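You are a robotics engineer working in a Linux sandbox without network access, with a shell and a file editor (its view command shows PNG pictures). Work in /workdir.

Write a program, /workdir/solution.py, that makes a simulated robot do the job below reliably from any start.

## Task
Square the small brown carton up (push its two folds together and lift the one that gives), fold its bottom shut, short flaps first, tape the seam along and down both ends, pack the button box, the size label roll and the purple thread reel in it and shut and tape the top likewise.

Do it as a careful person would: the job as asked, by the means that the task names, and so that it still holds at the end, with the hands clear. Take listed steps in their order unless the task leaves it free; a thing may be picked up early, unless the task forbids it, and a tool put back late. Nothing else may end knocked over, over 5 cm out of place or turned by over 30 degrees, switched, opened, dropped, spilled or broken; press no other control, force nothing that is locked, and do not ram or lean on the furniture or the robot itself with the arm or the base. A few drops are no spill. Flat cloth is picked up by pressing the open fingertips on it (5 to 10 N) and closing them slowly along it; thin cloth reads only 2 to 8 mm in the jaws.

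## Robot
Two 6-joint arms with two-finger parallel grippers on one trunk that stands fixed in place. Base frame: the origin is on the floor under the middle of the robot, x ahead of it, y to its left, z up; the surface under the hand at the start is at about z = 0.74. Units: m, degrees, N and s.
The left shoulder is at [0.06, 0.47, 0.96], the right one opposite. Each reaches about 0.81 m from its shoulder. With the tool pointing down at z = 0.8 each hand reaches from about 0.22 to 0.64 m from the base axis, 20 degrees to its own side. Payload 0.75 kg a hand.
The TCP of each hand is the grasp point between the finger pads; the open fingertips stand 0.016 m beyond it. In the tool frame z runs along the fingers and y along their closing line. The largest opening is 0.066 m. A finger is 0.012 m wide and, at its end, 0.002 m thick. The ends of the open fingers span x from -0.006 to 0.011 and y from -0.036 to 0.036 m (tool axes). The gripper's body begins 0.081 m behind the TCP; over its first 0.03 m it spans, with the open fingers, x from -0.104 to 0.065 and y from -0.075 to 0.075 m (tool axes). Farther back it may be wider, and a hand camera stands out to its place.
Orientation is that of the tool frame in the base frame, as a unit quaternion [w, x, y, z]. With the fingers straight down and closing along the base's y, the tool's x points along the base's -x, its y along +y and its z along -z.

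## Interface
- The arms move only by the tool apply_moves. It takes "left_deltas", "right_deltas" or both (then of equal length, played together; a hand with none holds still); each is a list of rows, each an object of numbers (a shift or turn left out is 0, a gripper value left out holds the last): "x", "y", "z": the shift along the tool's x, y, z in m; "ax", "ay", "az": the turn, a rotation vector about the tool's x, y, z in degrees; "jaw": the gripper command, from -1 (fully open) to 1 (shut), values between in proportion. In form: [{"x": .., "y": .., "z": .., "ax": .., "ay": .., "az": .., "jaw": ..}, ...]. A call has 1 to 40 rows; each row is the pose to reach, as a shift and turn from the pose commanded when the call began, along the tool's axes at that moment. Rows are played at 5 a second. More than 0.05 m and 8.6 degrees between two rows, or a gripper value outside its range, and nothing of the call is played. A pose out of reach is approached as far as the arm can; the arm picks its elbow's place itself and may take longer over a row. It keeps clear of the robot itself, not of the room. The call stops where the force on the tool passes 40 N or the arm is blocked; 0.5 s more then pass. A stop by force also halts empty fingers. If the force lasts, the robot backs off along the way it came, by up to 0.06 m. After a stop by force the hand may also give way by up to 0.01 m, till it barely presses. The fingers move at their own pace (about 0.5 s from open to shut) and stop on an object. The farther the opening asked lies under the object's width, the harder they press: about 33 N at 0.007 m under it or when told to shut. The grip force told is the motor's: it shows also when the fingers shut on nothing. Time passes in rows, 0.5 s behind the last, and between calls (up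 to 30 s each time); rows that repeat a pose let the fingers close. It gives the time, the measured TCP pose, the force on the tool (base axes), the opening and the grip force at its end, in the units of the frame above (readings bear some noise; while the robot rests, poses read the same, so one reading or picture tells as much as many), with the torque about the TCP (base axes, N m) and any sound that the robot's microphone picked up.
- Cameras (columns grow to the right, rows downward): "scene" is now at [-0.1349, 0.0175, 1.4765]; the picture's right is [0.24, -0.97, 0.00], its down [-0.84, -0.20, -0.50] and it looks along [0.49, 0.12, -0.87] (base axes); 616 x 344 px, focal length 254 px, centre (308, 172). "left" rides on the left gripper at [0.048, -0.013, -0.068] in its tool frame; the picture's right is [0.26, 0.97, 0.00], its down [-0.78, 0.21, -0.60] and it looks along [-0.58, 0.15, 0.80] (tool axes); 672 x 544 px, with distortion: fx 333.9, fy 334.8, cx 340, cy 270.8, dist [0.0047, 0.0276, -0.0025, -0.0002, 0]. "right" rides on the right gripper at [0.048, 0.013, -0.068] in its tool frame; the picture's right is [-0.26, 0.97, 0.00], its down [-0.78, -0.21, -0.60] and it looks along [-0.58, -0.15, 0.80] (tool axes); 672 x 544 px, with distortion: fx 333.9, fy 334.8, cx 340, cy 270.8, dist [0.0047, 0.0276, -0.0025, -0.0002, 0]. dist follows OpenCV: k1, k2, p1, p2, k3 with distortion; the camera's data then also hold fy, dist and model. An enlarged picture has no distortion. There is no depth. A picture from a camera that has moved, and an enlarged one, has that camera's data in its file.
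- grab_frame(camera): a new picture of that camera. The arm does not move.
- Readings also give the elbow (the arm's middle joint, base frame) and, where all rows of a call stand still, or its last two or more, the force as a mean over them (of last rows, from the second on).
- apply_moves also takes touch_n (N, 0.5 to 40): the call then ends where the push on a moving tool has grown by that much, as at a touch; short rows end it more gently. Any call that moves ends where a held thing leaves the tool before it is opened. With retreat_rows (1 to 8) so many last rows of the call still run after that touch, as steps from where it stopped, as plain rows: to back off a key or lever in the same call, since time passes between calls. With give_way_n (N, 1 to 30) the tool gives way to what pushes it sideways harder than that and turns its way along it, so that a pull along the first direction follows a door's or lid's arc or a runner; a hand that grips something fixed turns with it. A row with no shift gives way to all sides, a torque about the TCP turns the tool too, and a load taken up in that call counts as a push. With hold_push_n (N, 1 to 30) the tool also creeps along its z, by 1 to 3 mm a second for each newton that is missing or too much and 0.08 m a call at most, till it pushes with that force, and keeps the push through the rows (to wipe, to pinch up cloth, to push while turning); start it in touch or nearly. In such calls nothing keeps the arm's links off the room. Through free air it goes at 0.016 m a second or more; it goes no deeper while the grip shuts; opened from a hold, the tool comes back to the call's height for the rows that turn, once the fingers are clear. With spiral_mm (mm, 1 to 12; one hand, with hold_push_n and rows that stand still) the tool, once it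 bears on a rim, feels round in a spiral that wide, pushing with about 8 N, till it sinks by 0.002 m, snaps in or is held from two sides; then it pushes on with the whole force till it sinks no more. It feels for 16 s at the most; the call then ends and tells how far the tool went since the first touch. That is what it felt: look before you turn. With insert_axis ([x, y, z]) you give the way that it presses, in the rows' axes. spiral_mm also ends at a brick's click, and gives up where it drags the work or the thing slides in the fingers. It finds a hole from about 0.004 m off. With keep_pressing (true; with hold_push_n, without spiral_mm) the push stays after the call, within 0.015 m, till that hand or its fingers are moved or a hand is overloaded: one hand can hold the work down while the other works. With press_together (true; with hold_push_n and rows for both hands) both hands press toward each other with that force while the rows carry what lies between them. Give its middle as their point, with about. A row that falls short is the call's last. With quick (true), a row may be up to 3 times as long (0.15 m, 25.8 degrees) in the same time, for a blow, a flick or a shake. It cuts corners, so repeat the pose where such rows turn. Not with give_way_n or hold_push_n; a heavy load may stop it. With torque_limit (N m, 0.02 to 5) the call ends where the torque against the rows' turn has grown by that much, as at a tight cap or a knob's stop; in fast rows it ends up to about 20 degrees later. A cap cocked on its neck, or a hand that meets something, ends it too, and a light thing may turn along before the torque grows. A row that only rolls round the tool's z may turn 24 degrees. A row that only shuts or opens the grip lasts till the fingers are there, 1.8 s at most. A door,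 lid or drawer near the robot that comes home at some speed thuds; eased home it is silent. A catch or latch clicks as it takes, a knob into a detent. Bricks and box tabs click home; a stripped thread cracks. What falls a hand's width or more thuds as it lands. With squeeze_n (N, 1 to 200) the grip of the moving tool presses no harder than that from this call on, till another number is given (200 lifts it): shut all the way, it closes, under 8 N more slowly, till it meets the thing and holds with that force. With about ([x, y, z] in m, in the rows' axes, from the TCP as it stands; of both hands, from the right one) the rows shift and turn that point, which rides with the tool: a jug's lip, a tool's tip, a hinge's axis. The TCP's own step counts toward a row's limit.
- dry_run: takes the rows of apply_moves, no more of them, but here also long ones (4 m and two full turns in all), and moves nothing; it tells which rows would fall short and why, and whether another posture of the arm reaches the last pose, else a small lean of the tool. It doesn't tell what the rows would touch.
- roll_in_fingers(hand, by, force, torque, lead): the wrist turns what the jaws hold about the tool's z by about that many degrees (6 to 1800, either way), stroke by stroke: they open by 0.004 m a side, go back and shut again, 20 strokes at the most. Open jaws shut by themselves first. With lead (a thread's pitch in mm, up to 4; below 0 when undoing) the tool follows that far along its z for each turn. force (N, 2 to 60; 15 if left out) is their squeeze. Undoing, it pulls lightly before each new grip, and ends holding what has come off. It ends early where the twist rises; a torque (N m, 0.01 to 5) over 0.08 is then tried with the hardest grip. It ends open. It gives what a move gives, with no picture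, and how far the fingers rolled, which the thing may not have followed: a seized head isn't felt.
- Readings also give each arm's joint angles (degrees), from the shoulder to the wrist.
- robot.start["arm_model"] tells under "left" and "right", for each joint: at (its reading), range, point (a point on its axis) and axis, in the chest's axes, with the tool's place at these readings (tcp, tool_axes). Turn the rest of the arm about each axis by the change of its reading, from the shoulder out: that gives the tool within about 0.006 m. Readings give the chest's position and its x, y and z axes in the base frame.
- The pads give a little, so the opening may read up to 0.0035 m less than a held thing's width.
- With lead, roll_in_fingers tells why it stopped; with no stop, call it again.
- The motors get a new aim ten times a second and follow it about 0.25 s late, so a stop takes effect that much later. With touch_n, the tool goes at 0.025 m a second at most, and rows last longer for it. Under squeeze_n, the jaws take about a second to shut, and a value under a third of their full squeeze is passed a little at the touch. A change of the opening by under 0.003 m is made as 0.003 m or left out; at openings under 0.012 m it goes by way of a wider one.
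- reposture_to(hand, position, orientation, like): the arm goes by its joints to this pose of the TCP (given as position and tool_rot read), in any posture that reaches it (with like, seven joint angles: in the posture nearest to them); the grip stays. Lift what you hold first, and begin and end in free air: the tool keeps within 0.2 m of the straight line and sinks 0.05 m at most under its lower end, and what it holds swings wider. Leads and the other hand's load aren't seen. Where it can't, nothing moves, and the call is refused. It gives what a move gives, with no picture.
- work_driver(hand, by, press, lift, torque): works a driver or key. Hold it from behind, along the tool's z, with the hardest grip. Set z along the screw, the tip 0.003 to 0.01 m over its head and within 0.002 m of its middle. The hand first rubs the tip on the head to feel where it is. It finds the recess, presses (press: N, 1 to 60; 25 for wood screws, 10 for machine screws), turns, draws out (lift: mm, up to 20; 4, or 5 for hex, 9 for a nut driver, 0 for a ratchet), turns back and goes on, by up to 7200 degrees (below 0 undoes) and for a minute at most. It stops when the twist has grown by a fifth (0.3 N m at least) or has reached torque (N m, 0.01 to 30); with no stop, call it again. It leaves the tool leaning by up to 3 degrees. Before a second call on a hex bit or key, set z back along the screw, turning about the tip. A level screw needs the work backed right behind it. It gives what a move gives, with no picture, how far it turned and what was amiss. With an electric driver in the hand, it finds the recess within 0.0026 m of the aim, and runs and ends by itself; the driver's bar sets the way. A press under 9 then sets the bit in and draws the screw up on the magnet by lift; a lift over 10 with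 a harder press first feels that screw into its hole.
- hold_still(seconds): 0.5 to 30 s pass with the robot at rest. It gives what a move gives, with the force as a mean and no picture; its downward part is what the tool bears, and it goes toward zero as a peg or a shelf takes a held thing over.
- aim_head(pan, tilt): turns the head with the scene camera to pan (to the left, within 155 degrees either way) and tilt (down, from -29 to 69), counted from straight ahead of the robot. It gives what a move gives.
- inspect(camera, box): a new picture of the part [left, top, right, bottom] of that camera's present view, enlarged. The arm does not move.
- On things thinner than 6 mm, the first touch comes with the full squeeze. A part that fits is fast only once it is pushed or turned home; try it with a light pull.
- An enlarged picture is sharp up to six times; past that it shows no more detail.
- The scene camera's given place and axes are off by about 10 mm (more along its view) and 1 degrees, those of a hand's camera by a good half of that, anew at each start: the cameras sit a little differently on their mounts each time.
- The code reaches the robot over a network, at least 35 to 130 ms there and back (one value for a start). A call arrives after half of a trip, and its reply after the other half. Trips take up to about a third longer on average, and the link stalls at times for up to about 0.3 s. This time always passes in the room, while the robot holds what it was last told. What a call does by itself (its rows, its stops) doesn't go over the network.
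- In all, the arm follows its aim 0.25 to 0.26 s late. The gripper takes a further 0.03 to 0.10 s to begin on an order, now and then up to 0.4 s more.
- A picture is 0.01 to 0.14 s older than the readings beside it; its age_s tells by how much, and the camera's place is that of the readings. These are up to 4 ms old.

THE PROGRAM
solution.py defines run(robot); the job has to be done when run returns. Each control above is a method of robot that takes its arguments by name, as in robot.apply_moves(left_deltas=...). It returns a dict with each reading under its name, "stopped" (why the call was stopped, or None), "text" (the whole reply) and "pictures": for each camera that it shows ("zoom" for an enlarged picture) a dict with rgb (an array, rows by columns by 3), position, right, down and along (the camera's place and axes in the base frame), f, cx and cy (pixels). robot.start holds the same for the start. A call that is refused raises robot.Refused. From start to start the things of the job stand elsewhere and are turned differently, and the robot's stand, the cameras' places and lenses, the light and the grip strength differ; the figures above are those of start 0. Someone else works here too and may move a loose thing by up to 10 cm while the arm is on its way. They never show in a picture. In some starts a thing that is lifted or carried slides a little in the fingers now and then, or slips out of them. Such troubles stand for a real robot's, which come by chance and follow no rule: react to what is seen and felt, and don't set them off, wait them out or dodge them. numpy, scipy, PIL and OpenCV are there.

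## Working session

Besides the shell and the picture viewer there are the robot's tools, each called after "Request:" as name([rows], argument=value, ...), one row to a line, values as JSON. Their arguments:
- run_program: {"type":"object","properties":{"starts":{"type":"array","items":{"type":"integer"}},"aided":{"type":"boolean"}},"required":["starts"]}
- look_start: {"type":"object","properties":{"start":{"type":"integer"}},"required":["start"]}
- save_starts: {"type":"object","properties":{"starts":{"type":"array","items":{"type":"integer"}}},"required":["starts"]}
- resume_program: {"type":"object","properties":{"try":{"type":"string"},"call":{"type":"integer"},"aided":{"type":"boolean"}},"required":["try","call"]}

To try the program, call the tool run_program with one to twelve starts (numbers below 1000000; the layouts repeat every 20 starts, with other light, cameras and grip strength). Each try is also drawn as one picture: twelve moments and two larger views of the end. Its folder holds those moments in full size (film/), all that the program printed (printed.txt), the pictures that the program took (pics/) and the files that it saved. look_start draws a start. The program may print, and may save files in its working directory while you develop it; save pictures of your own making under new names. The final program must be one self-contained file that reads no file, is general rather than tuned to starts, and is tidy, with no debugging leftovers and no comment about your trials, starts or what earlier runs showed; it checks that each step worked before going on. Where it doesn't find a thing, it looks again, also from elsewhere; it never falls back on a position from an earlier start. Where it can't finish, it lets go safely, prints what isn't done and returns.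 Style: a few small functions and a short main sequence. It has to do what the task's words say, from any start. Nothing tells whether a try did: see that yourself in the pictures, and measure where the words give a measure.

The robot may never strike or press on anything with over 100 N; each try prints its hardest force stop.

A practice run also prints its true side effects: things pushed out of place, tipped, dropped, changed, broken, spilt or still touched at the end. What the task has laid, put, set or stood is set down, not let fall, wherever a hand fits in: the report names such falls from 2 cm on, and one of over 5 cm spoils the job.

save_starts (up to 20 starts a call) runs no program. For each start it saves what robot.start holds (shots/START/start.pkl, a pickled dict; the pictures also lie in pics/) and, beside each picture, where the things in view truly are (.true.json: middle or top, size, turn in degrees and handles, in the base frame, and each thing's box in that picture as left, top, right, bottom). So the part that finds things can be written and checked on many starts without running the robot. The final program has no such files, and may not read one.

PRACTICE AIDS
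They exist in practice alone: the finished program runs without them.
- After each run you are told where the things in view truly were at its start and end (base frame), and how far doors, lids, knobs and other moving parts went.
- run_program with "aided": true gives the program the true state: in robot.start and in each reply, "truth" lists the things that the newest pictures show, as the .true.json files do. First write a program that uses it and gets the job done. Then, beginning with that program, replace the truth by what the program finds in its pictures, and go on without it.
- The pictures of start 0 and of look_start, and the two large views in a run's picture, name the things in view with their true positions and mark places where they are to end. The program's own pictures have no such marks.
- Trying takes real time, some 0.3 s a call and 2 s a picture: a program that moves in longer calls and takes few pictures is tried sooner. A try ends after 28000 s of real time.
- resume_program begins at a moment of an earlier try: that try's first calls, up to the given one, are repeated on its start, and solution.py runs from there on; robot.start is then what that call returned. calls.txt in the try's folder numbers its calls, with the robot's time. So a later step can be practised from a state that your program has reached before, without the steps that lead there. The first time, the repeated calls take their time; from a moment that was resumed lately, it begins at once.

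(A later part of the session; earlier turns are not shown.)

```bash
cd /workdir && cat src/a_arm.py
```

```text
"""Squares up a flat carton, tapes its bottom, packs three things in it and tapes it shut.

All poses are those of the fingertips, in the base frame: (position, tool axes, jaw opening).
The scene camera and the arms' joint offsets are calibrated against each other at the start.
"""
from contextlib import contextmanager, suppress
from dataclasses import dataclass, replace
from itertools import cycle, product

import cv2
import numpy as np
from scipy.optimize import least_squares, minimize
from scipy.spatial.transform import Rotation

X, Y, Z = np.eye(3)
TABLE = 0.74
DECK_EDGE, DECK_TOP = 0.176, 0.845
OPEN, SHUT = 0.066, 0.0
TCP_TO_TIP = 0.016


class Failed(Exception):
    """A step that could not be done."""


class Dropped(Failed):
    """What a hand was to carry has been missed or has slipped out of it."""


# ---------------------------------------------------------------- geometry

def sin(degrees):
    return np.sin(np.radians(degrees))


def cos(degrees):
    return np.cos(np.radians(degrees))


def norm(vector):
    return float(np.linalg.norm(vector))


def unit(vector):
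    return np.asarray(vector, float) / norm(vector)


def heading(yaw):
    return np.array([cos(yaw), sin(yaw), 0.0])


def yaw_of(vector):
    return float(np.degrees(np.arctan2(vector[1], vector[0])))


def wrap(angle, period=360):
    return (angle + period / 2) % period - period / 2


def at_height(point, z):
    return np.array([point[0], point[1], z], float)


def rot(axis, degrees):
    return Rotation.from_rotvec(unit(axis) * np.radians(degrees)).as_matrix()


def turn_between(first, second):
    """The rotation vector, in degrees and in the axes of the first, that leads to the second."""
    return np.degrees(Rotation.from_matrix(first.T @ second).as_rotvec())


def frame(fingers, closing):
    """Tool axes with the fingers along a direction and the closing line as near to another as can be."""
    z = unit(fingers)
    y = unit(closing - z * (z @ closing))
    return np.column_stack([np.cross(y, z), y, z])


def aim(yaw, pitch):
    """Tool axes with the fingers toward yaw, pitched down, the closing line level and the big camera on top."""
    return frame(cos(pitch) * heading(yaw) - sin(pitch) * Z, heading(yaw + 90))


def cuboid(xs, ys, zs):
    return np.array(list(product(xs, ys, zs)), float)


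def cylinder(radius, heights, x=0.0, y=0.0):
    return np.array([[x + radius * cos(a), y + radius * sin(a), z] for z in heights for a in range(0, 360, 15)])


# points on the open fingers, their rail, the small camera and the big one
HAND_HULL = np.vstack([*(cuboid(np.linspace(-1, 1, 3) * (0.005 + 0.4 * d), (-0.036 - d / 3, 0.036 + d / 3), (-d,)) for d in (0, 0.02, 0.04)),
                       cuboid((-0.028, 0.028), np.linspace(-0.075, 0.075, 7), (-0.097, -0.116)),
                       cuboid((0.065,), (-0.028, 0, 0.028), (-0.084, -0.116)),
                       cuboid((-0.11, -0.07), (-0.035, 0, 0.035), (-0.116, -0.156))])


# ---------------------------------------------------------------- arms

class Arm:
    """One arm: its kinematics, the pose that it is meant to have and the pose that it was last sent."""
    UPPER, FORE, HAND, KINK, REACH = 0.30594, 0.3, 0.21575, 11.25, 0.602
    LIMITS = np.array([[-175, 175], [-104, 100], [2, 178], [-175, 175], [8, 126], [-175, 175]], float)
    FRICTION = np.array([0.18, 0.62, 0.4, 0.2, 0.15, 0.22])
    DROOP = np.array([0, 0.5, 0, 0, 0, 0])
    ELBOW_FLEX = 3.5

    def __init__(self, rig, name):
        self.rig, self.name = rig, name
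        self.side = 1 if name == 'left' else -1
        self.shoulder = np.array([0.06, 0.47 * self.side, 0.96])
        self.offsets = np.zeros(6)
        self.hull, self.carrying, self.jaw = HAND_HULL, False, OPEN
        self.adopt()

    def links(self, q):
        """The level direction of the arm's plane, and the forearm's axes."""
        out = heading(-self.side * q[0])
        fore, across = sin(q[1] + q[2]) * out + cos(q[1] + q[2]) * Z, np.cross(Z, out)
        return out, np.column_stack([np.cross(across, fore), across, fore])

    def forward(self, q):
        out, fore = self.links(q)
        wrist = [-self.side * q[3], q[4], -self.side * q[5]]
        axes = fore @ Rotation.from_euler('ZYZ', wrist, degrees=True).as_matrix()
        elbow = self.shoulder + self.UPPER * (sin(q[1] + self.KINK) * out + cos(q[1] + self.KINK) * Z)
        return elbow + self.FORE * fore[:, 2] + self.HAND * axes[:, 2], axes

    def stretch(self, p, R):
        """The way from the shoulder to the wrist, its angle from upright, and how much farther the arm would reach."""
        d = p - self.HAND * R[:, 2] - self.shoulder
        slope = np.degrees(np.arccos(d[2] / norm(d)))
        return d, slope, min(self.REACH, (self.UPPER + self.FORE) * cos(max(0, slope - 81))) - norm(d)

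    def inverse(self, p, R, near=None):
        """Joint angles for a pose, or for the nearest one in reach; without near, the wrist is not flipped."""
        d, slope, spare = self.stretch(p, R)
        span = norm(d) + min(0, spare)
        upper, fore = (np.degrees(np.arccos((a * a + span * span - b * b) / (2 * a * span)))
                       for a, b in ((self.UPPER, self.FORE), (self.FORE, self.UPPER)))
        arm = [-self.side * yaw_of(d), slope - upper - self.KINK, upper + fore + self.KINK]
        M = self.links(arm)[1].T @ R
        q = np.array([*arm, -self.side * yaw_of(M[:, 2]), np.degrees(np.arccos(np.clip(M[2, 2], -1, 1))),
                      -self.side * yaw_of(M[2] * [-1, 1, 0])])
        if near is None:
            return q
        flipped = q * [1, 1, 1, 1, -1, 1] + [0, 0, 0, 180, 0, 180]
        return near + min((wrap(k - near) for k in (q, flipped)), key=norm)

    def error(self, q):
        """By how much the true joint angles exceed their readings."""
        out, fore = self.links(q)
        lever = out @ (self.FORE * fore[:, 2] + self.HAND * self.forward(q)[1][:, 2])
        return self.offsets + [0, 0, self.ELBOW_FLEX * (lever - 0.36), 0, 0, 0]

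    def margin(self, poses):
        """How easily a path is followed: the least room, in degrees or mm, to a joint limit or to full stretch."""
        q = np.degrees(np.unwrap(np.radians([self.inverse(p, R) for p, R, *_ in poses]), axis=0))
        spare = min(self.stretch(p, R)[2] for p, R, *_ in poses)
        return min((q - self.LIMITS[:, 0]).min(), (self.LIMITS[:, 1] - q).min(), 1000 * spare)

    def lowest(self, p, R):
        return p[2] + (self.hull @ R[2]).min()

    def deck_room(self, p, R):
        """How far the hand keeps off the robot's deck, as the robot itself reckons it."""
        q = self.inverse(p, R)
        p, R = self.forward(q - self.error(q))
        corners = p + self.hull @ R.T
        return np.maximum(corners[:, 0] - DECK_EDGE, corners[:, 2] - DECK_TOP).min()

    def reading(self, name):
        return self.rig.last[f'{self.name}_{name}']

    def read_joints(self):
        w, x, y, z = self.reading('tool_rot')
        R = Rotation.from_quat([x, y, z, w]).as_matrix()
        coarse = np.delete(self.reading('joint angles'), 2)
        return self.inverse(np.array(self.reading('position')) + TCP_TO_TIP * R[:, 2], R, coarse)

    def measured(self):
        """The pose that the hand truly has."""
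        q = self.read_joints()
        return self.forward(q + self.error(q))

    def where(self, point=(0, 0, 0)):
        p, R = self.measured()
        return p + R @ point

    def raw(self, q):
        """The TCP pose that the motors read at these motor angles."""
        p, R = self.forward(q)
        return p - TCP_TO_TIP * R[:, 2], R

    def adopt(self):
        """Takes the measured pose as the one meant, as the robot does after a stop."""
        q = self.read_joints()
        self.q, self.sent = q + self.error(q), self.raw(q)
        self.p, self.R = self.forward(self.q)
        self.bias, self.sliding, self.in_step = np.zeros(3), np.zeros(6), False

    def command(self, p, R, jaw):
        """Makes a pose the one meant and gives what to send for it, allowing for offsets, droop and friction."""
        q = self.inverse(p + self.bias, R, self.q)
        self.sliding = np.clip(self.sliding + (q - self.q) / 0.08, -1, 1)
        self.p, self.R, self.jaw, self.q = p, R, jaw, q
        motor = q - self.error(q) - self.DROOP + self.FRICTION * self.sliding
        motor[2] = max(motor[2], 18.0)
        return self.raw(motor)

    def row(self, start, pose, jaw):
        values = (*(start[1].T @ (pose[0] - start[0])), *turn_between(start[1], pose[1]), 1 - 2 * jaw / OPEN)
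        return dict(zip(('x', 'y', 'z', 'ax', 'ay', 'az', 'jaw'), map(float, values)))

    def move(self, p=None, R=None, jaw=None, **options):
        return self.rig.move({self: [(p, R, jaw)]}, **options)

    def shift(self, by, **options):
        return self.move(self.p + by, **options)

    def follow(self, path, **options):
        return self.rig.move({self: path}, **options)

    def creep(self, points):
        """Goes through points that lie close together, correcting its aim at each."""
        for p in points:
            self.move(p, step=0.003)
            self.bias = self.bias + 0.8 * (self.p - self.where())

    def feel(self):
        """Lowers the hand bit by bit till it sinks no more, and gives that height."""
        heights = []
        for step in [0.007] + 24 * [0.0035]:
            self.shift(-step * Z, step=0.004)
            heights.append(self.where()[2])
            if len(heights) > 2 and heights[-3] - heights[-1] < 0.0015:
                self.move(at_height(self.p, heights[-1]))
                return heights[-1]
        raise Failed('nothing was felt under the hand')

    def lower(self, p):
        """Goes down to a point or till it meets something; the joints' friction may feel the same, but not three times."""
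        for _ in range(3):
            if self.move(p, step=0.005, touch_n=15):
                return

    def grip(self, jaw):
        """Sets the opening, slowly."""
        self.hull, self.carrying = HAND_HULL, False
        for _ in range(3):
            width = min(self.reading('width'), OPEN)
            steps = max(1, int(abs(jaw - width) / 0.005))
            if self.follow([(None, None, float(w)) for w in np.linspace(width, jaw, steps + 1)[1:].clip(0, OPEN)]):
                return

    def take(self, least_width):
        """Shuts the fingers on something that is to be carried."""
        self.grip(SHUT)
        self.carrying = True
        if self.reading('width') < least_width:
            raise Dropped('the fingers shut on nothing')


def fill_in(arm, path):
    """The way points of a path, behind the arm's present pose, with what is left out kept from before."""
    poses = [(arm.p, arm.R, arm.jaw)]
    for point in path:
        point = tuple(point) + (None,) * (3 - len(point))
        poses.append(tuple(old if new is None else new for new, old in zip(point, poses[-1])))
    return poses


def subdivide(paths, step, turn):
    """Cuts the arms' paths alike into rows that shift and turn no more than step and turn."""
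    full = {arm: fill_in(arm, path) for arm, path in paths.items()}
    rows = {arm: [] for arm in paths}
    for k in range(len(next(iter(paths.values())))):
        legs = {arm: (poses[k + 1][0] - poses[k][0], turn_between(poses[k][1], poses[k + 1][1])) for arm, poses in full.items()}
        count = int(max(max(norm(d) / step, norm(r) / turn) for d, r in legs.values()) + 0.999) or 1
        for arm, (d, r) in legs.items():
            (p, R, _), jaw = full[arm][k], full[arm][k + 1][2]
            rows[arm] += [(p + d * t, R @ Rotation.from_rotvec(np.radians(r) * t).as_matrix(), jaw)
                          for t in np.arange(1, count + 1) / count]
    return rows


class Rig:
    """The robot: both arms, the scene camera and what was heard."""
    PARK = {'left': np.array([0.27, 0.36, 1.06]), 'right': np.array([0.27, -0.54, 1.06])}

    def __init__(self, robot):
        self.robot, self.last, self.heard = robot, robot.start, ''
        self.left, self.right = Arm(self, 'left'), Arm(self, 'right')
        self.camera_error, self.colour_gain, self.scene = np.zeros(6), np.ones(3), robot.start['pictures']['scene']
        self.carton = self.gun = self.gun_home = self.grip = self.aside = self.goods = self.spot = self.back = None

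    def call(self, name, **arguments):
        reply = getattr(self.robot, name)(**arguments)
        if 'left_position' in reply:
            self.last = reply
        self.heard += str(reply.get('heard') or '')
        return reply

    def wait(self, seconds):
        self.call('hold_still', seconds=seconds)

    def move(self, paths, step=0.03, turn=5.5, **options):
        """Plays {arm: [pose, ...]} for one arm or both together; tells whether it ran to its end."""
        rows = subdivide(paths, step, turn)
        for first in range(0, len(next(iter(rows.values()))), 28):
            deltas = {}
            for arm, poses in rows.items():
                start = arm.sent
                deltas[f'{arm.name}_deltas'] = []
                for p, R, jaw in poses[first:first + 28]:
                    arm.sent = arm.command(p, R, jaw)
                    deltas[f'{arm.name}_deltas'].append(arm.row(start, arm.sent, jaw))
            reply = self.call('apply_moves', **deltas, **options)
            if reply['stopped'] or 'out of reach' in reply['text']:
                for arm in rows:
                    arm.adopt()
                if 'held thing' in str(reply['stopped']) and any(arm.carrying for arm in rows):
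                    raise Dropped('something slipped out of the fingers')
                return False
        return True

    def settle(self, *arms, point=(0, 0, 0), within=0.0015):
        """Corrects the aim of hands in free air till they stand where they are meant to."""
        for _ in range(4):
            misses = {arm: arm.p + arm.R @ point - arm.where(point) for arm in arms}
            misses = {arm: miss for arm, miss in misses.items() if norm(miss) > within}
            if not misses:
                return
            for arm, miss in misses.items():
                arm.bias = arm.bias + 0.8 * miss * min(1, 0.015 / norm(miss))
            self.move({arm: [()] for arm in misses})

    def travel(self, goals):
        """Goes by the joints to {arm: pose} through free air, no lower than the lower end."""
        ends = {arm: arm.inverse(*goal[:2]) for arm, goal in goals.items()}
        count = 1 + int(max(np.abs(q - arm.q).max() for arm, q in ends.items()) / 4)
        paths = {}
        for arm, q in ends.items():
            poses = [arm.forward(k) for k in np.linspace(arm.q, q, count + 1)]
            floor = min(arm.lowest(*poses[0]), arm.lowest(*poses[-1]))
            paths[arm] = [(p + max(0, floor - arm.lowest(p, R)) * Z, R, *goals[arm][2:]) for p, R in poses[1:]]
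            arm.bias = np.zeros(3)
        if not self.move(paths):
            raise Failed('an arm was held up on its way')

    def park(self, *arms, clear=0.99):
        """Lifts the hands to a clear height and takes them out of the camera's view."""
        self.move({arm: [(arm.p + max(0, min(0.14, clear - arm.lowest(arm.p, arm.R))) * Z,)] for arm in arms})
        self.travel({arm: (self.PARK[arm.name], aim(-40 * arm.side, 75)) for arm in arms})
        for arm in arms:
            if not arm.in_step:
                x, y, z, w = map(float, Rotation.from_matrix(arm.sent[1]).as_quat())
                self.call('reposture_to', hand=arm.name, position=arm.sent[0].tolist(), orientation=[w, x, y, z],
                          like=np.insert(arm.q, 2, 0).tolist())
                arm.in_step = True

    def withdraw(self):
        """Lets go of whatever is held and parks the hands."""
        for arm in (self.right, self.left):
            if arm.carrying:
                arm.grip(OPEN)
            if norm(arm.p - self.PARK[arm.name]) > 0.02:
                self.park(arm)

    @contextmanager
    def attempt(self):
        """A piece of work that is given up where its thing slips away; the hands are parked after it."""
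        with suppress(Dropped):
            yield
        self.withdraw()

    def turn_head(self, pan):
        """Turns the head, and with it the camera's error."""
        self.call('aim_head', pan=pan, tilt=52)
        pictures = self.scene, self.call('grab_frame', camera='scene')['pictures']['scene']
        before, after = (np.array([picture[k] for k in ('right', 'down', 'along')]) for picture in pictures)
        self.scene, self.camera_error = pictures[1], (self.camera_error.reshape(2, 3) @ before.T @ after).ravel()

    def overview(self, pan):
        self.turn_head(pan)
        return self.look(at_height(0.56 * heading(pan) - 0.1 * X, TABLE), 0.5)

    def look(self, point, half_width):
        """An enlarged picture of the scene round a point."""
        whole = View(self.scene, self.camera_error, self.colour_gain)
        half = whole.f * half_width / norm(point - whole.origin) * np.array([1, 0.56])
        middle = np.clip(whole.project(point), half, whole.val.shape[::-1] - half)
        box = [int(k) for k in (*(middle - half), *(middle + half))]
        return View(self.call('inspect', camera='scene', box=box)['pictures']['zoom'], self.camera_error, self.colour_gain)
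```

```bash
cd /workdir && cat src/b_see.py src/z_main.py
```

```text
# ---------------------------------------------------------------- seeing

CARD_COLOUR = np.array([180.0, 143.0, 98.0])
LEAST_AGREEMENT = 0.45


class View:
    """A picture with its camera put right and its colours balanced on the carton's brown."""

    def __init__(self, picture, camera_error, colour_gain):
        self.picture = picture
        self.f, self.middle = picture['f'], np.array([picture['cx'], picture['cy']]) - 0.5
        self.place(camera_error)
        raw = cv2.GaussianBlur(np.asarray(picture['rgb'], np.float32), (0, 0), 1.0)
        self.rgb = raw * np.float32(colour_gain)
        self.hue, self.sat, self.val = cv2.split(cv2.cvtColor(self.rgb / 255, cv2.COLOR_RGB2HSV))
        self.tape = self.colour(15, 36, 0.62) & (self.val > 0.25)
        self.card = self.colour(18, 42, 0.33) & (self.val > 0.12)
        warm, glaring = self.rgb[..., 0] > np.maximum(0.9 * self.rgb[..., 1], 0.95 * self.rgb[..., 2]), raw[..., 0] > 235
        self.white = (self.sat < 0.3) & (self.val > 0.5) & (warm | glaring)
        amber, red = self.colour(34, 62, 0.4) & (self.val > 0.4), self.colour(-20, 13, 0.5)
        self.masks = {'tape': self.tape, 'red': red, 'tape or red': self.tape | red, 'white': self.white, 'amber': amber,
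                      'pale': self.white | self.colour(34, 70, 0.2), 'blue': self.colour(200, 240, 0.4),
                      'purple': self.colour(255, 325, 0.3), 'grey': self.sat < 0.3}
        self.table = self.colour(180, 240, 0.07) & (self.sat < 0.38) & (self.val > 0.2)
        self.robot = ~self.card & ((self.val < 0.14) | (self.val < 0.28) & (self.sat < 0.45) | (self.val < 0.42) & (self.sat < 0.12))

    def place(self, camera_error):
        self.origin = np.array(self.picture['position']) + camera_error[:3]
        self.axes = Rotation.from_rotvec(camera_error[3:]).apply([self.picture[k] for k in ('right', 'down', 'along')])

    def colour(self, low_hue, high_hue, least_saturation):
        return ((self.hue - low_hue) % 360 < high_hue - low_hue) & (self.sat > least_saturation)

    def project(self, points):
        local = (points - self.origin) @ self.axes.T
        return self.middle + self.f * local[..., :2] / local[..., 2:]

    def holds(self, points):
        """Whether all the points lie within the picture."""
        return bool((np.abs(self.project(points) / self.val.shape[::-1] - 0.5) < 0.5).all())

    def ground(self, pixels, z):
        """The points at a height that these pixels show."""
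        rays = (np.asarray(pixels) - self.middle) / self.f @ self.axes[:2] + self.axes[2]
        return self.origin + rays * (z - self.origin[2]) / rays[..., 2:]

    def outline(self, solids):
        """The mask of the pixels that some convex solids, given by their corners, cover."""
        mask = np.zeros(self.val.shape, np.uint8)
        for corners in solids:
            cv2.fillConvexPoly(mask, cv2.convexHull((16 * self.project(corners)).astype(np.int32)), 1, cv2.LINE_8, 4)
        return mask

    def hide(self, solid):
        """Counts what lies within a solid's outline as part of the robot."""
        hidden = self.outline([solid]) > 0
        self.robot, self.white = self.robot | hidden, self.white & ~hidden

    def votes(self, mask):
        """1 for a pixel of the mask, 0 where the robot may hide it, else -1."""
        return np.where(mask, 1, np.where(self.robot, 0, -1)).astype(np.float32)

    def support(self, solids, votes):
        mask = self.outline(solids)
        return cv2.mean(votes, mask)[0] * cv2.countNonZero(mask)

    def share(self, solids, mask):
        """The part of the solids' outline that the mask fills, of all that the robot does not hide."""
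        shown = (self.outline(solids) > 0) & (mask | ~self.robot)
        return float((mask & shown).sum() / max(1, shown.sum()))

    def blobs(self, mask, least_area, z):
        """The patches of a mask that are no smaller than an area in m2, as points at a height, the largest first."""
        count, labels, stats, _ = cv2.connectedComponentsWithStats(cv2.medianBlur(mask.astype(np.uint8), 3))
        areas = stats[:, cv2.CC_STAT_AREA] * ((self.origin[2] - z) / self.axes[2, 2] / self.f) ** 2
        return [self.ground(np.argwhere(labels == k)[:, ::-1], z) for k in np.argsort(-areas) if k and areas[k] > least_area]


def climb(score, start, steps, rounds=5):
    """The parameters of the nearest peak of a score, by a pattern search with shrinking steps."""
    x, steps = np.array(start, float), np.array(steps, float)
    best = score(x)
    for _ in range(rounds):
        for _ in range(25):
            before = x
            for change in (*np.diag(steps), *np.diag(-steps), None):
                trial = 2 * x - before if change is None else x + change
                value = score(trial)
                if value > best:
                    x, best = trial, value
            if x is before:
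                break
        steps /= 2
    return x


def slide(score, start, steps):
    """Like climb, for a score whose peak is a slanting ridge."""
    x = np.zeros(len(start))
    for size in (1, 0.5, -0.3):
        simplex = x + size * np.vstack([0 * x, np.eye(len(x))])
        x = minimize(lambda k: -score(start + k * steps), x, method='Nelder-Mead',
                     options={'initial_simplex': simplex, 'xatol': 0.03, 'fatol': np.inf}).x
    return start + x * steps


def placed(solids, x, y, yaw=0.0):
    turn = rot(Z, yaw).T
    return [corners @ turn + [x, y, TABLE] for corners in solids]


def long_axis(points):
    """The yaw of the longer side of the least rectangle round some points."""
    _, (a, b), angle = cv2.minAreaRect(np.float32(points[:, :2] * 1000))
    return angle if a > b else angle + 90

# the carton, hinge to hinge
LENGTH, WIDTH, HEIGHT, FLAP, BOARD = 0.19, 0.129, 0.096, 0.066, 0.0035
EDGE = HEIGHT / 2 + FLAP
RIM_ON_FLAPS, RIM_ON_BOTTOM = TABLE + FLAP + HEIGHT, TABLE + BOARD + HEIGHT
# the walls spring back till the short flaps stop them
WALL_ANGLE = {RIM_ON_FLAPS: 87.5, RIM_ON_BOTTOM: 92.5}


def lying_carton(opening=2.0, tilt=0.0):
    """The carton's boards as it lies: x from its left fold, opened by an angle and tilted about that fold."""
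    front, side = (size * np.array([cos(a), 0, sin(a)]) for size, a in ((LENGTH, tilt), (WIDTH, tilt + opening)))
    solids = []
    for start, along, upper in ((0 * X, front, -1), (front, side, -1), (0 * X, side, 1), (side, front, 1)):
        axes = np.array([unit(along), Y, upper * np.cross(unit(along), Y)])
        reach = EDGE if along is front else EDGE - 0.004
        for inset, half in ((0, HEIGHT / 2), (0.003, reach)):
            solids.append(start + BOARD * Z + cuboid((inset, norm(along) - inset), (-half, half), (0, BOARD)) @ axes)
    return solids


@dataclass
class Flat:
    """The lying carton: the middle of its left fold, the yaw toward its right fold, and how far it is opened and tilted."""
    fold: np.ndarray
    yaw: float
    opening: float = 2.0
    tilt: float = 0.0

    @property
    def axes(self):
        return heading(self.yaw), heading(self.yaw + 90)

    def point(self, along, across=0.0, up=0.0):
        return self.fold + rot(Z, self.yaw) @ [along, across, up]

    def solids(self):
        return placed(lying_carton(self.opening, self.tilt), *self.fold[:2], self.yaw)


def fit_flat(view, guess, lifted=False):
    def model(k):
        return Flat(at_height(k, TABLE), *k[2:])

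    votes = view.votes(view.card & ~view.tape)
    start, steps = [*guess.fold[:2], guess.yaw, guess.opening, guess.tilt], [0.008, 0.008, 2, 4, 2]
    size = 5 if lifted else 3
    return model(climb(lambda k: view.support(model(k).solids(), votes), start[:size], steps[:size]))


def find_flat(view):
    """The flat carton in a picture, or None."""
    for points in view.blobs(view.card & ~view.tape, 0.02, TABLE + 0.008):
        yaw = wrap(long_axis(points) + 90, 180) - 90
        flat = fit_flat(view, Flat(points.mean(0) - (LENGTH + WIDTH) / 2 * heading(yaw), yaw))
        if view.share(flat.solids(), view.card) > 0.9:
            return flat
    return None


@dataclass
class Box:
    """The standing carton: its middle on the table, the yaw of its seam, the angle between its walls,
    the height of its rim, and how far its upper flaps are folded in (the right or near one first)."""
    middle: np.ndarray
    yaw: float
    angle: float = 90.0
    rim: float = RIM_ON_FLAPS
    long_flaps: tuple = (0.0, 0.0)
    short_flaps: tuple = (0.0, 0.0)

    @property
    def axes(self):
        return heading(self.yaw), heading(self.yaw + 90)

    def point(self, along, across=0.0, above_rim=0.0):
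        return at_height(self.middle, self.rim) + rot(Z, self.yaw) @ [along, across, above_rim]

    def with_flap(self, kind, side, fold):
        return replace(self, **{kind: tuple(fold if k == side else old for k, old in zip((-1, 1), getattr(self, kind)))})

    def corner(self, along, across, outset=BOARD / 2):
        """The top corner on the side that two signs give."""
        return self.point(along * LENGTH / 2, across * (BOARD / 2 + outset)) + across * WIDTH / 2 * heading(self.yaw + self.angle) \
            + along * outset * heading(self.yaw + self.angle - 90)

    def wall(self, along, across):
        """The middle of the flap hinge on the side that one sign gives, and the direction into the carton there."""
        if along:
            return self.point(along * LENGTH / 2, 0, -0.004), -along * heading(self.yaw + self.angle - 90)
        return self.point(0, across * BOARD / 2) + across * WIDTH / 2 * heading(self.yaw + self.angle), -across * self.axes[1]

    def solids(self):
        corners = [self.corner(*signs, 0) for signs in product((-1, 1), repeat=2)]
        solids = [np.array(corners + [at_height(c, TABLE) for c in corners])]
        for side, long, short in zip((-1, 1), self.long_flaps, self.short_flaps):
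            for ends, inward, fold, drop in (([self.corner(k, side, 0) for k in (-1, 1)], self.yaw + 90, long, 0),
                                             ([self.corner(side, k, 0) for k in (-1, 1)], self.yaw + self.angle - 90, short, 0.004)):
                hinge = np.array(ends) + 0.004 * unit(ends[1] - ends[0]) * [[1], [-1]] - drop * Z
                solids.append(np.vstack([hinge, hinge + FLAP * (cos(fold) * Z - sin(fold) * side * heading(inward))]))
        return solids


def box_votes(view):
    """Votes for the standing carton; they count little next to white, for the leaflet's pictures are of the same brown."""
    near_white = cv2.distanceTransform(np.uint8(~view.white), cv2.DIST_L2, 3) < 0.025 * view.f
    return view.votes(view.card) * np.where(near_white & view.card, 0.3, 1).astype(np.float32) - view.white


def fit_box(view, votes, guess, free=None):
    """Fits the carton's place and yaw and, if named as free, its 'angle' or its 'long_flaps'."""
    def model(k):
        more = {'angle': k[-1], 'long_flaps': tuple(k[3:])}
        return replace(guess, middle=at_height(k, TABLE), yaw=k[2], **({free: more[free]} if free else {}))

    start = np.hstack([guess.middle[:2], guess.yaw, getattr(guess, free) if free else []])
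    return model(slide(lambda k: view.support(model(k).solids(), votes), start, np.array([0.012, 0.012, 5, 8, 8])[:len(start)]))


FINGERS = np.vstack([cuboid((-0.004, 0.004), (-0.001, 0.001), (0,)), cuboid((-0.021, 0.021), (-0.014, 0.014), (-0.04,))])


def find_fingertip(view, p, R, within):
    """The pixel of the shut fingertips that are expected at a pose, or None."""
    scale = view.f / ((p - view.origin) @ view.axes[2])
    size, pad = int(0.022 * scale), int(within * scale)
    expected = view.project(p)
    x, y = np.round(expected).astype(int)
    if not (size <= x < view.val.shape[1] - size and size <= y < view.val.shape[0] - size):
        return None
    wedge = view.outline([p + FINGERS @ R.T])[y - size:y + size + 1, x - size:x + size + 1] > 0
    disc = np.hypot(*np.mgrid[-size:size + 1, -size:size + 1]) <= size
    template = np.float32(disc * np.where(wedge, 1, -1) / disc.sum())
    dark = np.pad(np.float32(2 * np.clip((0.42 - view.val) / 0.16, 0, 1) * (view.sat < 0.45) - 1), pad)
    match = cv2.matchTemplate(dark[y - size:y + size + 2 * pad + 1, x - size:x + size + 2 * pad + 1], template, cv2.TM_CCORR)
    _, best, _, place = cv2.minMaxLoc(match)
    return expected + place - pad if best > 0.75 else None


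@dataclass
class Thing:
    """A loose thing: its size and parts (each with its colour and the colour that it covers) in its usual posture
    and in those that it may fall into; its place on the carton's floor; and how it was last seen."""
    name: str
    postures: list
    slot: tuple = None
    middle: np.ndarray = None
    yaw: float = 0.0
    posture: int = 0

    @property
    def size(self):
        return self.postures[self.posture][0]

    @property
    def parts(self):
        return self.postures[self.posture][1]

    @property
    def round(self):
        return self.size[0] == self.size[1]

    @property
    def centre(self):
        corners = np.vstack([solid for solid, _, _ in self.parts])
        return self.point(*(corners.min(0) + corners.max(0)) / 2)

    def point(self, along=0.0, across=0.0, up=0.0):
        return self.middle + rot(Z, self.yaw) @ [along, across, up]

    def gap(self, points):
        """How near some points come to it."""
        x, y, z = np.abs((points - self.middle) @ rot(Z, self.yaw)).T
        beside = np.hypot(x, y) - self.size[0] / 2 if self.round else np.maximum(x - self.size[0] / 2, y - self.size[1] / 2)
        return np.maximum(beside, z - self.size[2]).min()


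def reel():
    parts = [(cylinder(0.0205, (0.004, 0.056)), 'purple', None), (cylinder(0.022, (0.055, 0.058)), 'pale', 'purple')]
    lying = [(cylinder(0.0205, (-0.025, 0.025))[:, ::-1] + 0.022 * Z, 'purple', None)]
    return Thing('the thread reel', [((0.044, 0.044, 0.058), parts), ((0.058, 0.044, 0.03), lying)], (0.017, -0.031))


def label_roll():
    parts = [(cylinder(0.0115, (0.03,)), 'amber', 'white'), (cylinder(0.025, (0, 0.03)), 'white', None)]
    return Thing('the label roll', [((0.05, 0.05, 0.03), parts)], (0.034, 0.031))


def button_box():
    parts = [(cuboid((-0.0375, 0.0375), (-0.024, 0.024), (0, 0.032)), 'blue', None),
             (cuboid((-0.031, 0.031), (-0.018, 0.018), (0.032,)), 'white', 'blue')]
    return Thing('the button box', [((0.075, 0.048, 0.032), parts)], (-0.036, 0.02))


def tape_gun():
    """Its postures: on its plate, on the edge of its roll with the handle down, plate up, and on edge with the handle up."""
    def on_edge(pitch, height):
        handle, tape_roll = ((solid - 0.029 * Z) @ (rot(Y, pitch) @ rot(X, -90)).T + height * Z for solid, _, _ in parts[:2])
        return (0.12, 0.036, 0.15), [(handle, 'red', None), (tape_roll, 'tape or red', 'red')]

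    parts = [(cuboid((-0.06, 0.067), (-0.009, 0.009), (0.013, 0.045)), 'red', None),
             (cylinder(0.0505, (0.004, 0.054), 0.128, 0.0275), 'tape', None),
             (cylinder(0.036, (0.053,), 0.128, 0.0275), 'red', 'tape')]
    plate = np.array([[0.05, 0.024], [0.05, -0.028], [0.158, -0.022], [0.232, 0.03], [0.228, 0.038], [0.147, 0.032]])
    plate_up = [(cuboid((-0.06, 0.01), (-0.009, 0.009), (0.008, 0.038)), 'red', None),
                (cylinder(0.0505, (0.006, 0.056), 0.128, -0.0275), 'tape or red', None),
                (np.insert(plate, 2, 0.061, axis=1), 'grey', 'tape or red')]
    return Thing('the tape gun', [((0.12, 0.022, 0.047), parts), on_edge(-21, 0.031), ((0.12, 0.022, 0.06), plate_up), on_edge(52, 0.168)])


def stands_out(view, solids):
    """Whether something lies wholly in the picture and on the carton's bench, not on a leaflet or another bench."""
    inside = view.outline(solids)
    around = cv2.dilate(inside, np.ones((13, 13))) > inside
    return view.holds(np.vstack(solids)) and view.table[around].mean() > 0.1 and view.white[around].mean() < 0.65


def fit_parts(view, parts):
    """How well a picture shows a thing's parts where it shows them best, and the x, y and yaw there."""
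    def score(k):
        return sum(view.support([solid], vote) for solid, vote in zip(placed(solids, *k), votes))

    def agreement(k):
        masks = [view.outline([solid]) > 0 for solid in placed(solids, *k)]
        covered = sum((mask for mask, part in zip(masks, parts) if part[2]), 0 * masks[0]) > 0
        shown = [mask if under else mask & ~covered for mask, (_, _, under) in zip(masks, parts)]
        return min((mask & view.masks[part[1]]).sum() / max(1, mask.sum()) for mask, part in zip(shown, parts))

    votes = [view.votes(view.masks[colour]) - (view.votes(view.masks[under]) if under else 0) for _, colour, under in parts]
    solids = [solid for solid, _, _ in parts]
    first, fits = solids[0].mean(0), []
    for points in view.blobs(view.masks[parts[0][1]], 1.2e-4, TABLE + first[2])[:12]:
        for yaw in wrap(long_axis(points), 180) + np.arange(0, 360, 90):
            fits.append(climb(score, [*(points.mean(0) - rot(Z, yaw) @ first)[:2], yaw], [0.005, 0.005, 4]))
    return max(((agreement(k), *k) for k in fits if stands_out(view, placed(solids, *k))), default=(0, 0, 0, 0))


def find_thing(view, thing):
    """Notes where and in which posture a picture shows the thing; tells whether it shows it at all."""
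    fits = [fit_parts(view, parts) for _, parts in thing.postures]
    posture = int(np.argmax([max(0.55, fits[0][0] + 0.2)] + [fit[0] for fit in fits[1:]]))
    agreement, x, y, yaw = fits[posture]
    if agreement > LEAST_AGREEMENT:
        thing.middle, thing.yaw, thing.posture = np.array([x, y, TABLE]), yaw, posture
    return agreement > LEAST_AGREEMENT


def leaflet_front(view, carton):
    """The x of the foot of the leaflet that stands behind the carton's middle, or else a safe guess."""
    for points in view.blobs(cv2.morphologyEx(np.uint8(view.white), cv2.MORPH_OPEN, np.ones((4, 4))), 0.01, TABLE):
        bands = np.round(points[:, 1] / 0.02)
        front = float(np.percentile([points[bands == k, 0].min() for k in np.unique(bands)], 25))
        if front > carton[0] + 0.08 and abs(points[:, 1].mean() - carton[1]) < 0.25:
            return front
    return carton[0] + 0.17


# ---------------------------------------------------------------- the job

def shutting(end):
    return [(f'fold the short {end} flaps', fold_short_flaps), (f'fold the long {end} flaps', fold_long_flaps),
            (f'tape the {end}', tape), ('leave the tape gun in its place', tidy_gun)]


STEPS = [('find the carton', survey), ('calibrate the camera', calibrate), ('find the gun and the goods', find_everything),
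         ('make room', make_room), ('open the carton', open_and_stand), ('square it up', square_up), *shutting('bottom'),
         ('turn the carton over', turn_over), ('pack the goods', pack), *shutting('top')]


def let_go(rig):
    """Lowers whatever is still carried till it stands, opens the hands and takes them away."""
    for arm in (rig.right, rig.left):
        with suppress(Failed, rig.robot.Refused):
            if arm.carrying:
                arm.lower(at_height(arm.p, TABLE + 0.01))
            arm.grip(OPEN)
            rig.park(arm)


def run(robot):
    rig = Rig(robot)
    for done, (_, step) in enumerate(STEPS):
        try:
            step(rig)
        except (Failed, robot.Refused) as trouble:
            print(f'Stopped, as {trouble}. Not done:', '; '.join(name for name, _ in STEPS[done:]))
            let_go(rig)
            return
    print('The carton is packed and taped.')
```

```bash
cd /workdir && cat src/c_cal.py; cat dev/zdbg.py | head -150; cat dev/x2.py dev/x3.py
```

```text
# ---------------------------------------------------------------- calibration

# fingertip position, yaw and pitch of the left hand, then of the right one
CALIBRATION_POSES = [((0.35, 0.08, 0.89), -90, 12, (0.33, -0.31, 0.89), 90, 12),
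                     ((0.39, -0.03, 0.89), -90, 25, (0.37, -0.32, 0.88), 62, 25),
                     ((0.33, -0.05, 0.84), -90, 45, (0.43, -0.18, 0.84), 90, 40),
                     ((0.40, 0.00, 0.84), -120, 55, (0.30, -0.15, 0.83), 120, 55),
                     ((0.42, 0.07, 0.85), -120, 60, (0.39, -0.14, 0.83), 145, 55),
                     ((0.27, 0.07, 0.90), -120, 55, (0.37, -0.31, 0.90), 150, 70),
                     ((0.27, 0.06, 0.94), -150, 12, (0.26, -0.24, 0.97), 150, 55),
                     ((0.43, 0.22, 0.86), -70, 50, (0.47, -0.43, 0.87), 60, 50),
                     ((0.38, 0.34, 0.88), -80, 55, (0.42, -0.58, 0.86), 65, 55)]
CAMERA_SPREAD = [0.013, 0.01, 0.013, 0.018, 0.018, 0.018]
JOINT_SPREAD = [1.5, 0.8, 1.0, 4.0, 1.5]
PANS = (-15, -35, 10)


def survey(rig):
    """Parks the arms, balances the colours and finds the flat carton, turning the head if need be."""
    rig.park(rig.left, rig.right)
    for pan in PANS:
        view = rig.overview(pan)
        for points in view.blobs(view.colour(20, 44, 0.28) & (view.val > 0.3), 0.03, TABLE)[:3]:
            columns, rows = np.round(view.project(points)).astype(int).T
            rig.colour_gain = CARD_COLOUR / np.median(view.rgb[rows, columns], axis=0)
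            rig.carton = find_flat(View(view.picture, rig.camera_error, rig.colour_gain))
            if rig.carton:
                return
        rig.colour_gain = np.ones(3)
    raise Failed('the carton was not found')


def fold_pixels(view, flat):
    """The pixels of the flat carton's two folds; their true distance tells how far off the camera is."""
    solids, votes = lying_carton(), view.votes(view.card & ~view.tape)
    x, y, yaw, stretch, _ = climb(lambda k: view.support(placed([s * [k[3], k[4], 1] for s in solids], *k[:3]), votes),
                                  [*flat.fold[:2], flat.yaw, 1, 1], [0.004, 0.004, 1, 0.012, 0.012])
    return view.project(np.array([x, y, TABLE + 0.007]) + np.outer([0, stretch * (LENGTH + WIDTH)], heading(yaw)))


def fit_calibration(rig, shots, within, ruler):
    """Fits the camera's error and the joint offsets to the fingertips that lie near where they are expected."""
    def apply(k):
        rig.camera_error, rig.left.offsets[:5], rig.right.offsets[:5] = k[:6], k[6:11], k[11:]
        for view in [ruler[0]] + [shot[0] for shot in shots]:
            view.place(rig.camera_error)

    def misses(k):
        apply(k * spread)
        tips = [(view.project(arm.forward(q + arm.error(q))[0]) - pixel) / view.f / 0.0015 for view, arm, q, pixel in seen]
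        length = norm(np.diff(ruler[0].ground(ruler[1], TABLE + 0.007), axis=0))
        return np.concatenate([*tips, [(length - LENGTH - WIDTH) / 0.0015]])

    def softened(k):
        miss = misses(k)
        return np.concatenate([np.sign(miss) * np.sqrt(4 * np.log1p(miss ** 2 / 4)), k])

    spread = np.array(CAMERA_SPREAD + 2 * JOINT_SPREAD)
    seen = [(view, arm, q, find_fingertip(view, *arm.forward(q + arm.error(q)), within)) for view, arm, q in shots]
    seen = [shot for shot in seen if shot[3] is not None]
    rough = least_squares(lambda k: np.concatenate([misses(k) / 3, k]), np.zeros(16), loss='soft_l1').x
    miss = misses(least_squares(softened, rough).x)[:-1].reshape(-1, 2)
    return [arm for (_, arm, _, _), m in zip(seen, miss) if norm(m) < 3]


def calibrate(rig):
    """Shows the fingertips to the camera in several postures, so that hands and pictures agree."""
    view = rig.look(rig.carton.point(0.16), 0.28)
    ruler, shots = (view, fold_pixels(view, fit_flat(view, rig.carton))), []
    for nudge in (0 * Y, 0.03 * X - 0.04 * Y):
        for poses in CALIBRATION_POSES:
            goals = {arm: (nudge + p, aim(yaw, pitch), SHUT) for arm, (p, yaw, pitch) in ((rig.left, poses[:3]), (rig.right, poses[3:]))}
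            rig.travel(goals)
            shots += [(rig.look(arm.p, 0.24), arm, arm.read_joints()) for arm in goals]
        rig.park(rig.left, rig.right, clear=0)
        fit_calibration(rig, shots, 0.06, ruler)
        agreed = fit_calibration(rig, shots, 0.012, ruler)
        if min(agreed.count(rig.left), agreed.count(rig.right)) >= 6:
            return
    raise Failed('the camera does not show the fingertips')


def locate(rig, thing):
    """Finds a thing where it was last seen, or else anywhere on the table, turning the head if need be."""
    def look_closely():
        return find_thing(rig.look(thing.centre, 0.32), thing)

    last = thing.middle
    if last is not None and look_closely():
        if norm(thing.middle - last) > 0.04:
            look_closely()
        return
    for pan in PANS:
        if find_thing(rig.overview(pan), thing):
            look_closely()
            rig.turn_head(PANS[0])
            return
    raise Failed(f'{thing.name} was not found')


def has_moved(rig, thing):
    """A last look at a thing, past the hand that is about to take it."""
    agreement, x, y, _ = fit_parts(rig.look(thing.middle, 0.3), thing.parts)
    return agreement > LEAST_AGREEMENT and norm(thing.middle[:2] - [x, y]) > 0.012


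def see_flat(rig):
    """The flat carton as it lies now."""
    flat = find_flat(rig.look(rig.carton.point(0.16), 0.3)) or find_flat(rig.overview(PANS[0]))
    if not flat:
        raise Failed('the carton was lost from sight')
    rig.carton = flat
    return flat


def see_lifted(rig, flat):
    """The lying carton, which may be opened or tilted."""
    view = rig.look(flat.point(0.16, 0, 0.05), 0.3)
    votes = view.votes(view.card & ~view.tape)
    fits = [fit_flat(view, replace(flat, opening=opening, tilt=tilt), lifted=True) for opening, tilt in ((48, 0), (22, 0), (2, 15))]
    return max(fits, key=lambda fit: view.support(fit.solids(), votes))


def see_box(rig, free=None):
    """The standing carton as it is now; it is sought farther round if it is not where it was."""
    for reach, half_width in ((0.03, 0.36), (0.12, 0.5)):
        old, view = rig.carton, rig.look(rig.carton.point(0, 0, -0.03), half_width)
        view.hide(rig.right.where() + cuboid(*[(-0.04, 0.04)] * 3))
        votes, shifts = box_votes(view), np.arange(-reach, reach + 0.01, 0.03)

        def support(box):
            return view.support(box.solids(), votes)

        guesses = [max((replace(old, middle=old.middle + [x, y, 0], yaw=old.yaw + turn) for x, y in product(shifts, shifts)), key=support)
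                   for turn in (0, -15, 15, -35, 35)]
        box = max((fit_box(view, votes, guess, free) for guess in guesses), key=support)
        if view.share(box.solids(), view.card) > 0.85:
            rig.carton = box
            return box
    raise Failed('the carton was lost from sight')


def find_everything(rig):
    view = rig.overview(PANS[0])
    rig.back = leaflet_front(view, see_flat(rig).point(0.16))
    rig.gun, rig.goods = tape_gun(), [button_box(), reel(), label_roll()]
    for thing in [rig.gun] + rig.goods:
        find_thing(view, thing)
        locate(rig, thing)

# ================= debug layer
import builtins, pickle, base64, zlib, os, traceback, time
np.set_printoptions(suppress=True, linewidth=200, precision=3)
_log = open('log.txt', 'w'); _rd = open('reads.pkl', 'wb'); _T = {}; G = [None]
def log(*a): builtins.print(*a, file=_log, flush=True)
def mm(v): return '(' + ' '.join('%d' % round(1000 * x) for x in v) + ')'
_call = Rig.call
def _logged(self, name, **kw):
    try: r = _call(self, name, **kw)
    except self.robot.Refused as e:
        log('  REFUSED', name, str(e)[:200]); raise
    self.n = getattr(self, 'n', 0) + 1
    new = {t['name'].replace('small brown carton', 'c').strip(): t for t in (r.get('truth') or [])}; _T.update(new)
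    pickle.dump((self.n, dict({k: v for k, v in r.items() if k not in ('pictures', 'arm_model')}, sent=(self.left.sent, self.right.sent)), dict(_T), name, self.camera_error, self.colour_gain, self.left.offsets.copy(), self.right.offsets.copy()), _rd); _rd.flush()
    if r.get('heard') and set(r['heard'].split(', ')) != {'rip'}: log('  #%d heard' % self.n, r['heard'])
    if r.get('stopped') and 'touch_n' not in kw: log('  #%d STOP' % self.n, str(r['stopped'])[:120])
    if 'out of reach' in r.get('text', ''): log('  #%d SHORT' % self.n, [l for l in r['text'].split('\n') if 'out of reach' in l][0][:200])
    return r
Rig.call = _logged
def show(tag, *arms):
    rig = G[0]; s = '#%d %s' % (rig.n, tag)
    for a in arms:
        s += ' |%s %s e%s F%s w%.1f' % (a.name[0].upper(), mm(a.where()), mm(a.where() - a.p), mm(np.array(a.reading('ft_force')) / 1000), 1000 * a.reading('width'))
    log(s)
def tr():
    c = _T.get('c')
    if not c: return
    s = 'true %s yaw %s tilt %s z %s;' % (mm(c['centre']), c['yaw'], c['tilt'], c['foot_top_z'])
    s += ' '.join('%s=%s' % (''.join(w[0] if w not in ('back', 'bottom') else w[:2] for w in k.split()[1:]), v['now']) for k, v in sorted(_T.items()) if 'now' in v and k.startswith('c ') and abs(v['now']) > 0.5)
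    log('    ', s)
def true_box():
    c = np.array(_T['c']['centre']); b = np.array(_T['c back wall']['centre'])
    return (c + b) / 2, _T['c']['yaw'], _T['c left wall']['now']
def snap(point=None, half=0.28):
    rig = G[0]; c = rig.carton
    rig.look(point if point is not None else (c.point(0.16, 0, 0.04) if isinstance(c, Flat) else c.point(0)), half); tr()
def checkpoint(rig, k):
    d = {key: v for key, v in vars(rig).items() if key not in ('robot', 'last', 'left', 'right')}
    d['scene'] = dict(rig.scene, rgb=np.zeros((344, 616, 3), np.uint8))
    def plain(v):
        if isinstance(v, list): return [plain(x) for x in v]
        return ('@', type(v).__name__, {a: plain(b) for a, b in vars(v).items()}) if hasattr(v, '__dataclass_fields__') else v
    arms = [{key: v for key, v in vars(a).items() if key != 'rig'} for a in (rig.left, rig.right)]
    blob = base64.b64encode(zlib.compress(pickle.dumps(({key: plain(v) for key, v in d.items()}, arms, dict(_T))))).decode()
    with open('ck.txt', 'a') as f: f.write('%s %d %s\n' % (k, rig.n, blob))
def begin(robot):
    robot.start.setdefault('pictures', {}).setdefault('scene', None)
    rig = G[0] = Rig(robot); rig.n = 0
    if 'RESUME' not in globals(): return rig, 0
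    d, arms, T = pickle.loads(zlib.decompress(base64.b64decode(RESUME[1]))); _T.update(T)
    def rich(v):
        if isinstance(v, list): return [rich(x) for x in v]
        if isinstance(v, tuple) and len(v) == 3 and isinstance(v[0], str) and v[0] == '@':
            o = object.__new__(globals()[v[1]]); vars(o).update({a: rich(b) for a, b in v[2].items()}); return o
        return v
    vars(rig).update({k: rich(v) for k, v in d.items()})
    for a, s in zip((rig.left, rig.right), arms): vars(a).update(s)
    return rig, RESUME[0]
def run_steps(robot, steps):
    rig, first = begin(robot)
    try:
        for k, step in enumerate(steps):
            if k < first: continue
            checkpoint(rig, k); log('== %d %s #%d t=%.0f' % (k, step.__name__, rig.n, rig.last['clock']))
            step(rig); tr()
        checkpoint(rig, len(steps)); log('== end #%d t=%.0f' % (rig.n, rig.last['clock']))
    except Exception:
        e = sys.exc_info(); log('FAILED', repr(e[1]), ' < '.join('%s:%d' % (f.name, f.lineno) for f in traceback.extract_tb(e[2])[::-1][:5])); tr()
    rig.wait(0.5)
def watch(name, after):
    f = globals()[name]
    def g(*a, **k):
        r = f(*a, **k); after(r, *a, **k); return r
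    g.__name__ = name; globals()[name] = g
def _flat(r, *a, **k):
    if 'c' in _T: log('    Flat', mm(r.point(0.095)[:2]), 'yaw %.1f' % r.yaw, 'err', mm((r.point(0.095) - _T['c']['centre'])[:2]), '%.1f' % (r.yaw - _T['c']['yaw']))
watch('see_flat', _flat)
watch('fit_calibration', lambda r, rig, *a: log('    cal', r.count(rig.left), r.count(rig.right), mm(rig.camera_error[:3]), np.degrees(rig.camera_error[3:]).round(1), 'L', rig.left.offsets.round(1), 'R', rig.right.offsets.round(1)) if a[1] < 0.02 else 0)
_N = {'the thread reel': 'purple thread reel', 'the label roll': 'size label roll', 'the button box': 'button box', 'the tape gun': 'red tape gun'}
def _thing(r, rig, th):
    t = _T.get(_N[th.name])
    log('    %s %s %.0f' % (th.name, mm(th.middle[:2]), th.yaw), 'err ' + mm((th.middle - (t['handles'][0] if 'handles' in t else t['centre']))[:2]) if t else '')
watch('locate', _thing)
import sys
_tf = open('trace.txt', 'w')
def truth_line():
    c = _T.get('c')
    if not c: return ''
    s = '%s y%.0f t%.0f z%s ' % (mm(c['centre']), c['yaw'], c['tilt'], mm(c['foot_top_z']))
    return s + ' '.join('%s=%.0f' % (''.join(w[0] if w not in ('back', 'bottom') else w[:2] for w in k.split()[1:]), v['now']) for k, v in sorted(_T.items()) if 'now' in v and k.startswith('c ') and abs(v['now']) > 2 and 'back wall' not in k and 'right wall' not in k)
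_call2 = Rig.call
def _traced(self, name, **kw):
    r = _call2(self, name, **kw)
    f = sys._getframe(1); names = []
    while f and f.f_code.co_name != 'run_steps':
        if f.f_code.co_name not in ('g', '<lambda>', '<genexpr>', '<listcomp>', 'move', 'follow', 'shift'): names.append('%s%d' % (f.f_code.co_name[:9], f.f_lineno) if len(names) else f.f_code.co_name[:9] + str(f.f_lineno))
        f = f.f_back
    s = '#%d t%.0f %s' % (self.n, self.last['clock'], '<'.join(names[:2]))
    for a in (self.left, self.right):
        if a.name + '_deltas' in kw: s += ' |%s %s e%s F%s w%.0f' % (a.name[0].upper(), mm(a.where()), mm(a.where() - a.p), mm(np.array(a.reading('ft_force')) / 1000), 1000 * a.reading('width'))
    g = [t for t in (r.get('truth') or []) if t['name'] == 'red tape gun']
    if g and len(self.right.hull) > len(HAND_HULL) and 'right_deltas' in kw and 'c back wall' in _T and g[0]['centre'][2] > 0.85:
        g = g[0]; m, yaw, _ = true_box(); m[2] = _T['c']['foot_top_z'][1]; grip = getattr(self, 'grip', None) or GUN_GRIP
        if isinstance(self.carton, Box): m[2] = self.carton.rim
        loc = lambda P: mm((P - m) @ rot(Z, wrap(yaw + 33, 180) - 33)); Gm = self.right.measured()[1] @ grip[1].T
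        h = np.array(g['handles'][0]); e = unit(np.array(g['centre']) - h); w = unit(Gm[:, 2] - e * (e @ Gm[:, 2])); A = cos(10.9) * e - sin(10.9) * np.cross(w, e)
        s += ' ROLLER est%s true%s' % (loc(self.right.where(in_hand(ROLLER, grip))), loc(h + 0.2345 * A - 0.031 * np.cross(w, A)))
    t = truth_line()
    if t != getattr(_traced, 'old', ''): s += ' || ' + t; _traced.old = t
    if r.get('heard'): s += ' HEARD ' + str(r['heard'])
    if r.get('stopped'): s += ' STOP ' + ('touch' if 'touch_n' in kw else str(r['stopped'])[:90])
    builtins.print(s, file=_tf, flush=True)
    return r
Rig.call = _traced
def _box(r, *a, **k):
    if 'c back wall' in _T:
        c, yaw, ang = true_box()
        log('    box #%d' % G[0].n, mm(r.middle[:2]), 'yaw %.1f angle %.1f flaps %s' % (r.yaw, r.angle, np.round(r.long_flaps)), 'err', mm((r.middle - c)[:2]), '%.1f' % wrap(r.yaw - yaw, 180), 'true angle', ang)
watch('see_box', _box)
watch('see_lifted', lambda r, *a: (log('    opened %.0f tilt %.0f' % (r.opening, r.tilt), truth_line()), _flat(r)))
watch('see_grip', lambda r, rig: log('    GRIP', r, '%.0f %.0f' % (1000 * (rig.grip[0] - GUN_GRIP[0])[0], turn_between(np.eye(3), rig.grip[1] @ GUN_GRIP[1].T)[1])))
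watch('hold_down', lambda r, *a: r or log('    HOLD failed'))
watch('drag', lambda r, *a: log('    drag'))
Dropped.__init__ = lambda self, why: (log('  #%d DROPPED' % G[0].n, why), Exception.__init__(self, why))[1]
watch('has_moved', lambda r, rig, th: r and log('    MOVED', th.name))
watch('tape_shows', lambda r, *a: log('    TAPE shows', r))
watch('tape_seam', lambda r, *a: log('    TAPE ran', r))
watch('roll', lambda r, rig, *pl, **k: builtins.print('#%d ROLLER at%s cmd%s' % (rig.n, mm(r), mm(pl[-1][:2])), file=_tf, flush=True))
watch('crease', lambda r, *a: r or log('    CREASE failed'))
def look(rig):
    snap(half=0.22)
    box, arm = rig.carton, rig.right
    rig.travel({arm: (at_height(box.middle + 0.235 * heading(-66), 0.86), aim(100, 80), OPEN)})
    pic = rig.call('grab_frame', camera='right')['pictures']['right']
    cv2.imwrite('far.png', np.asarray(pic['rgb'])[:, :, ::-1])
    rig.park(arm)
TEST = [s for _, s in STEPS] + [look]
def run(robot): run_steps(robot, TEST)
def look(rig):
    snap(half=0.22)
TEST = [s for _, s in STEPS] + [look]
def run(robot): run_steps(robot, TEST[:RESUME[0] + 1])
```

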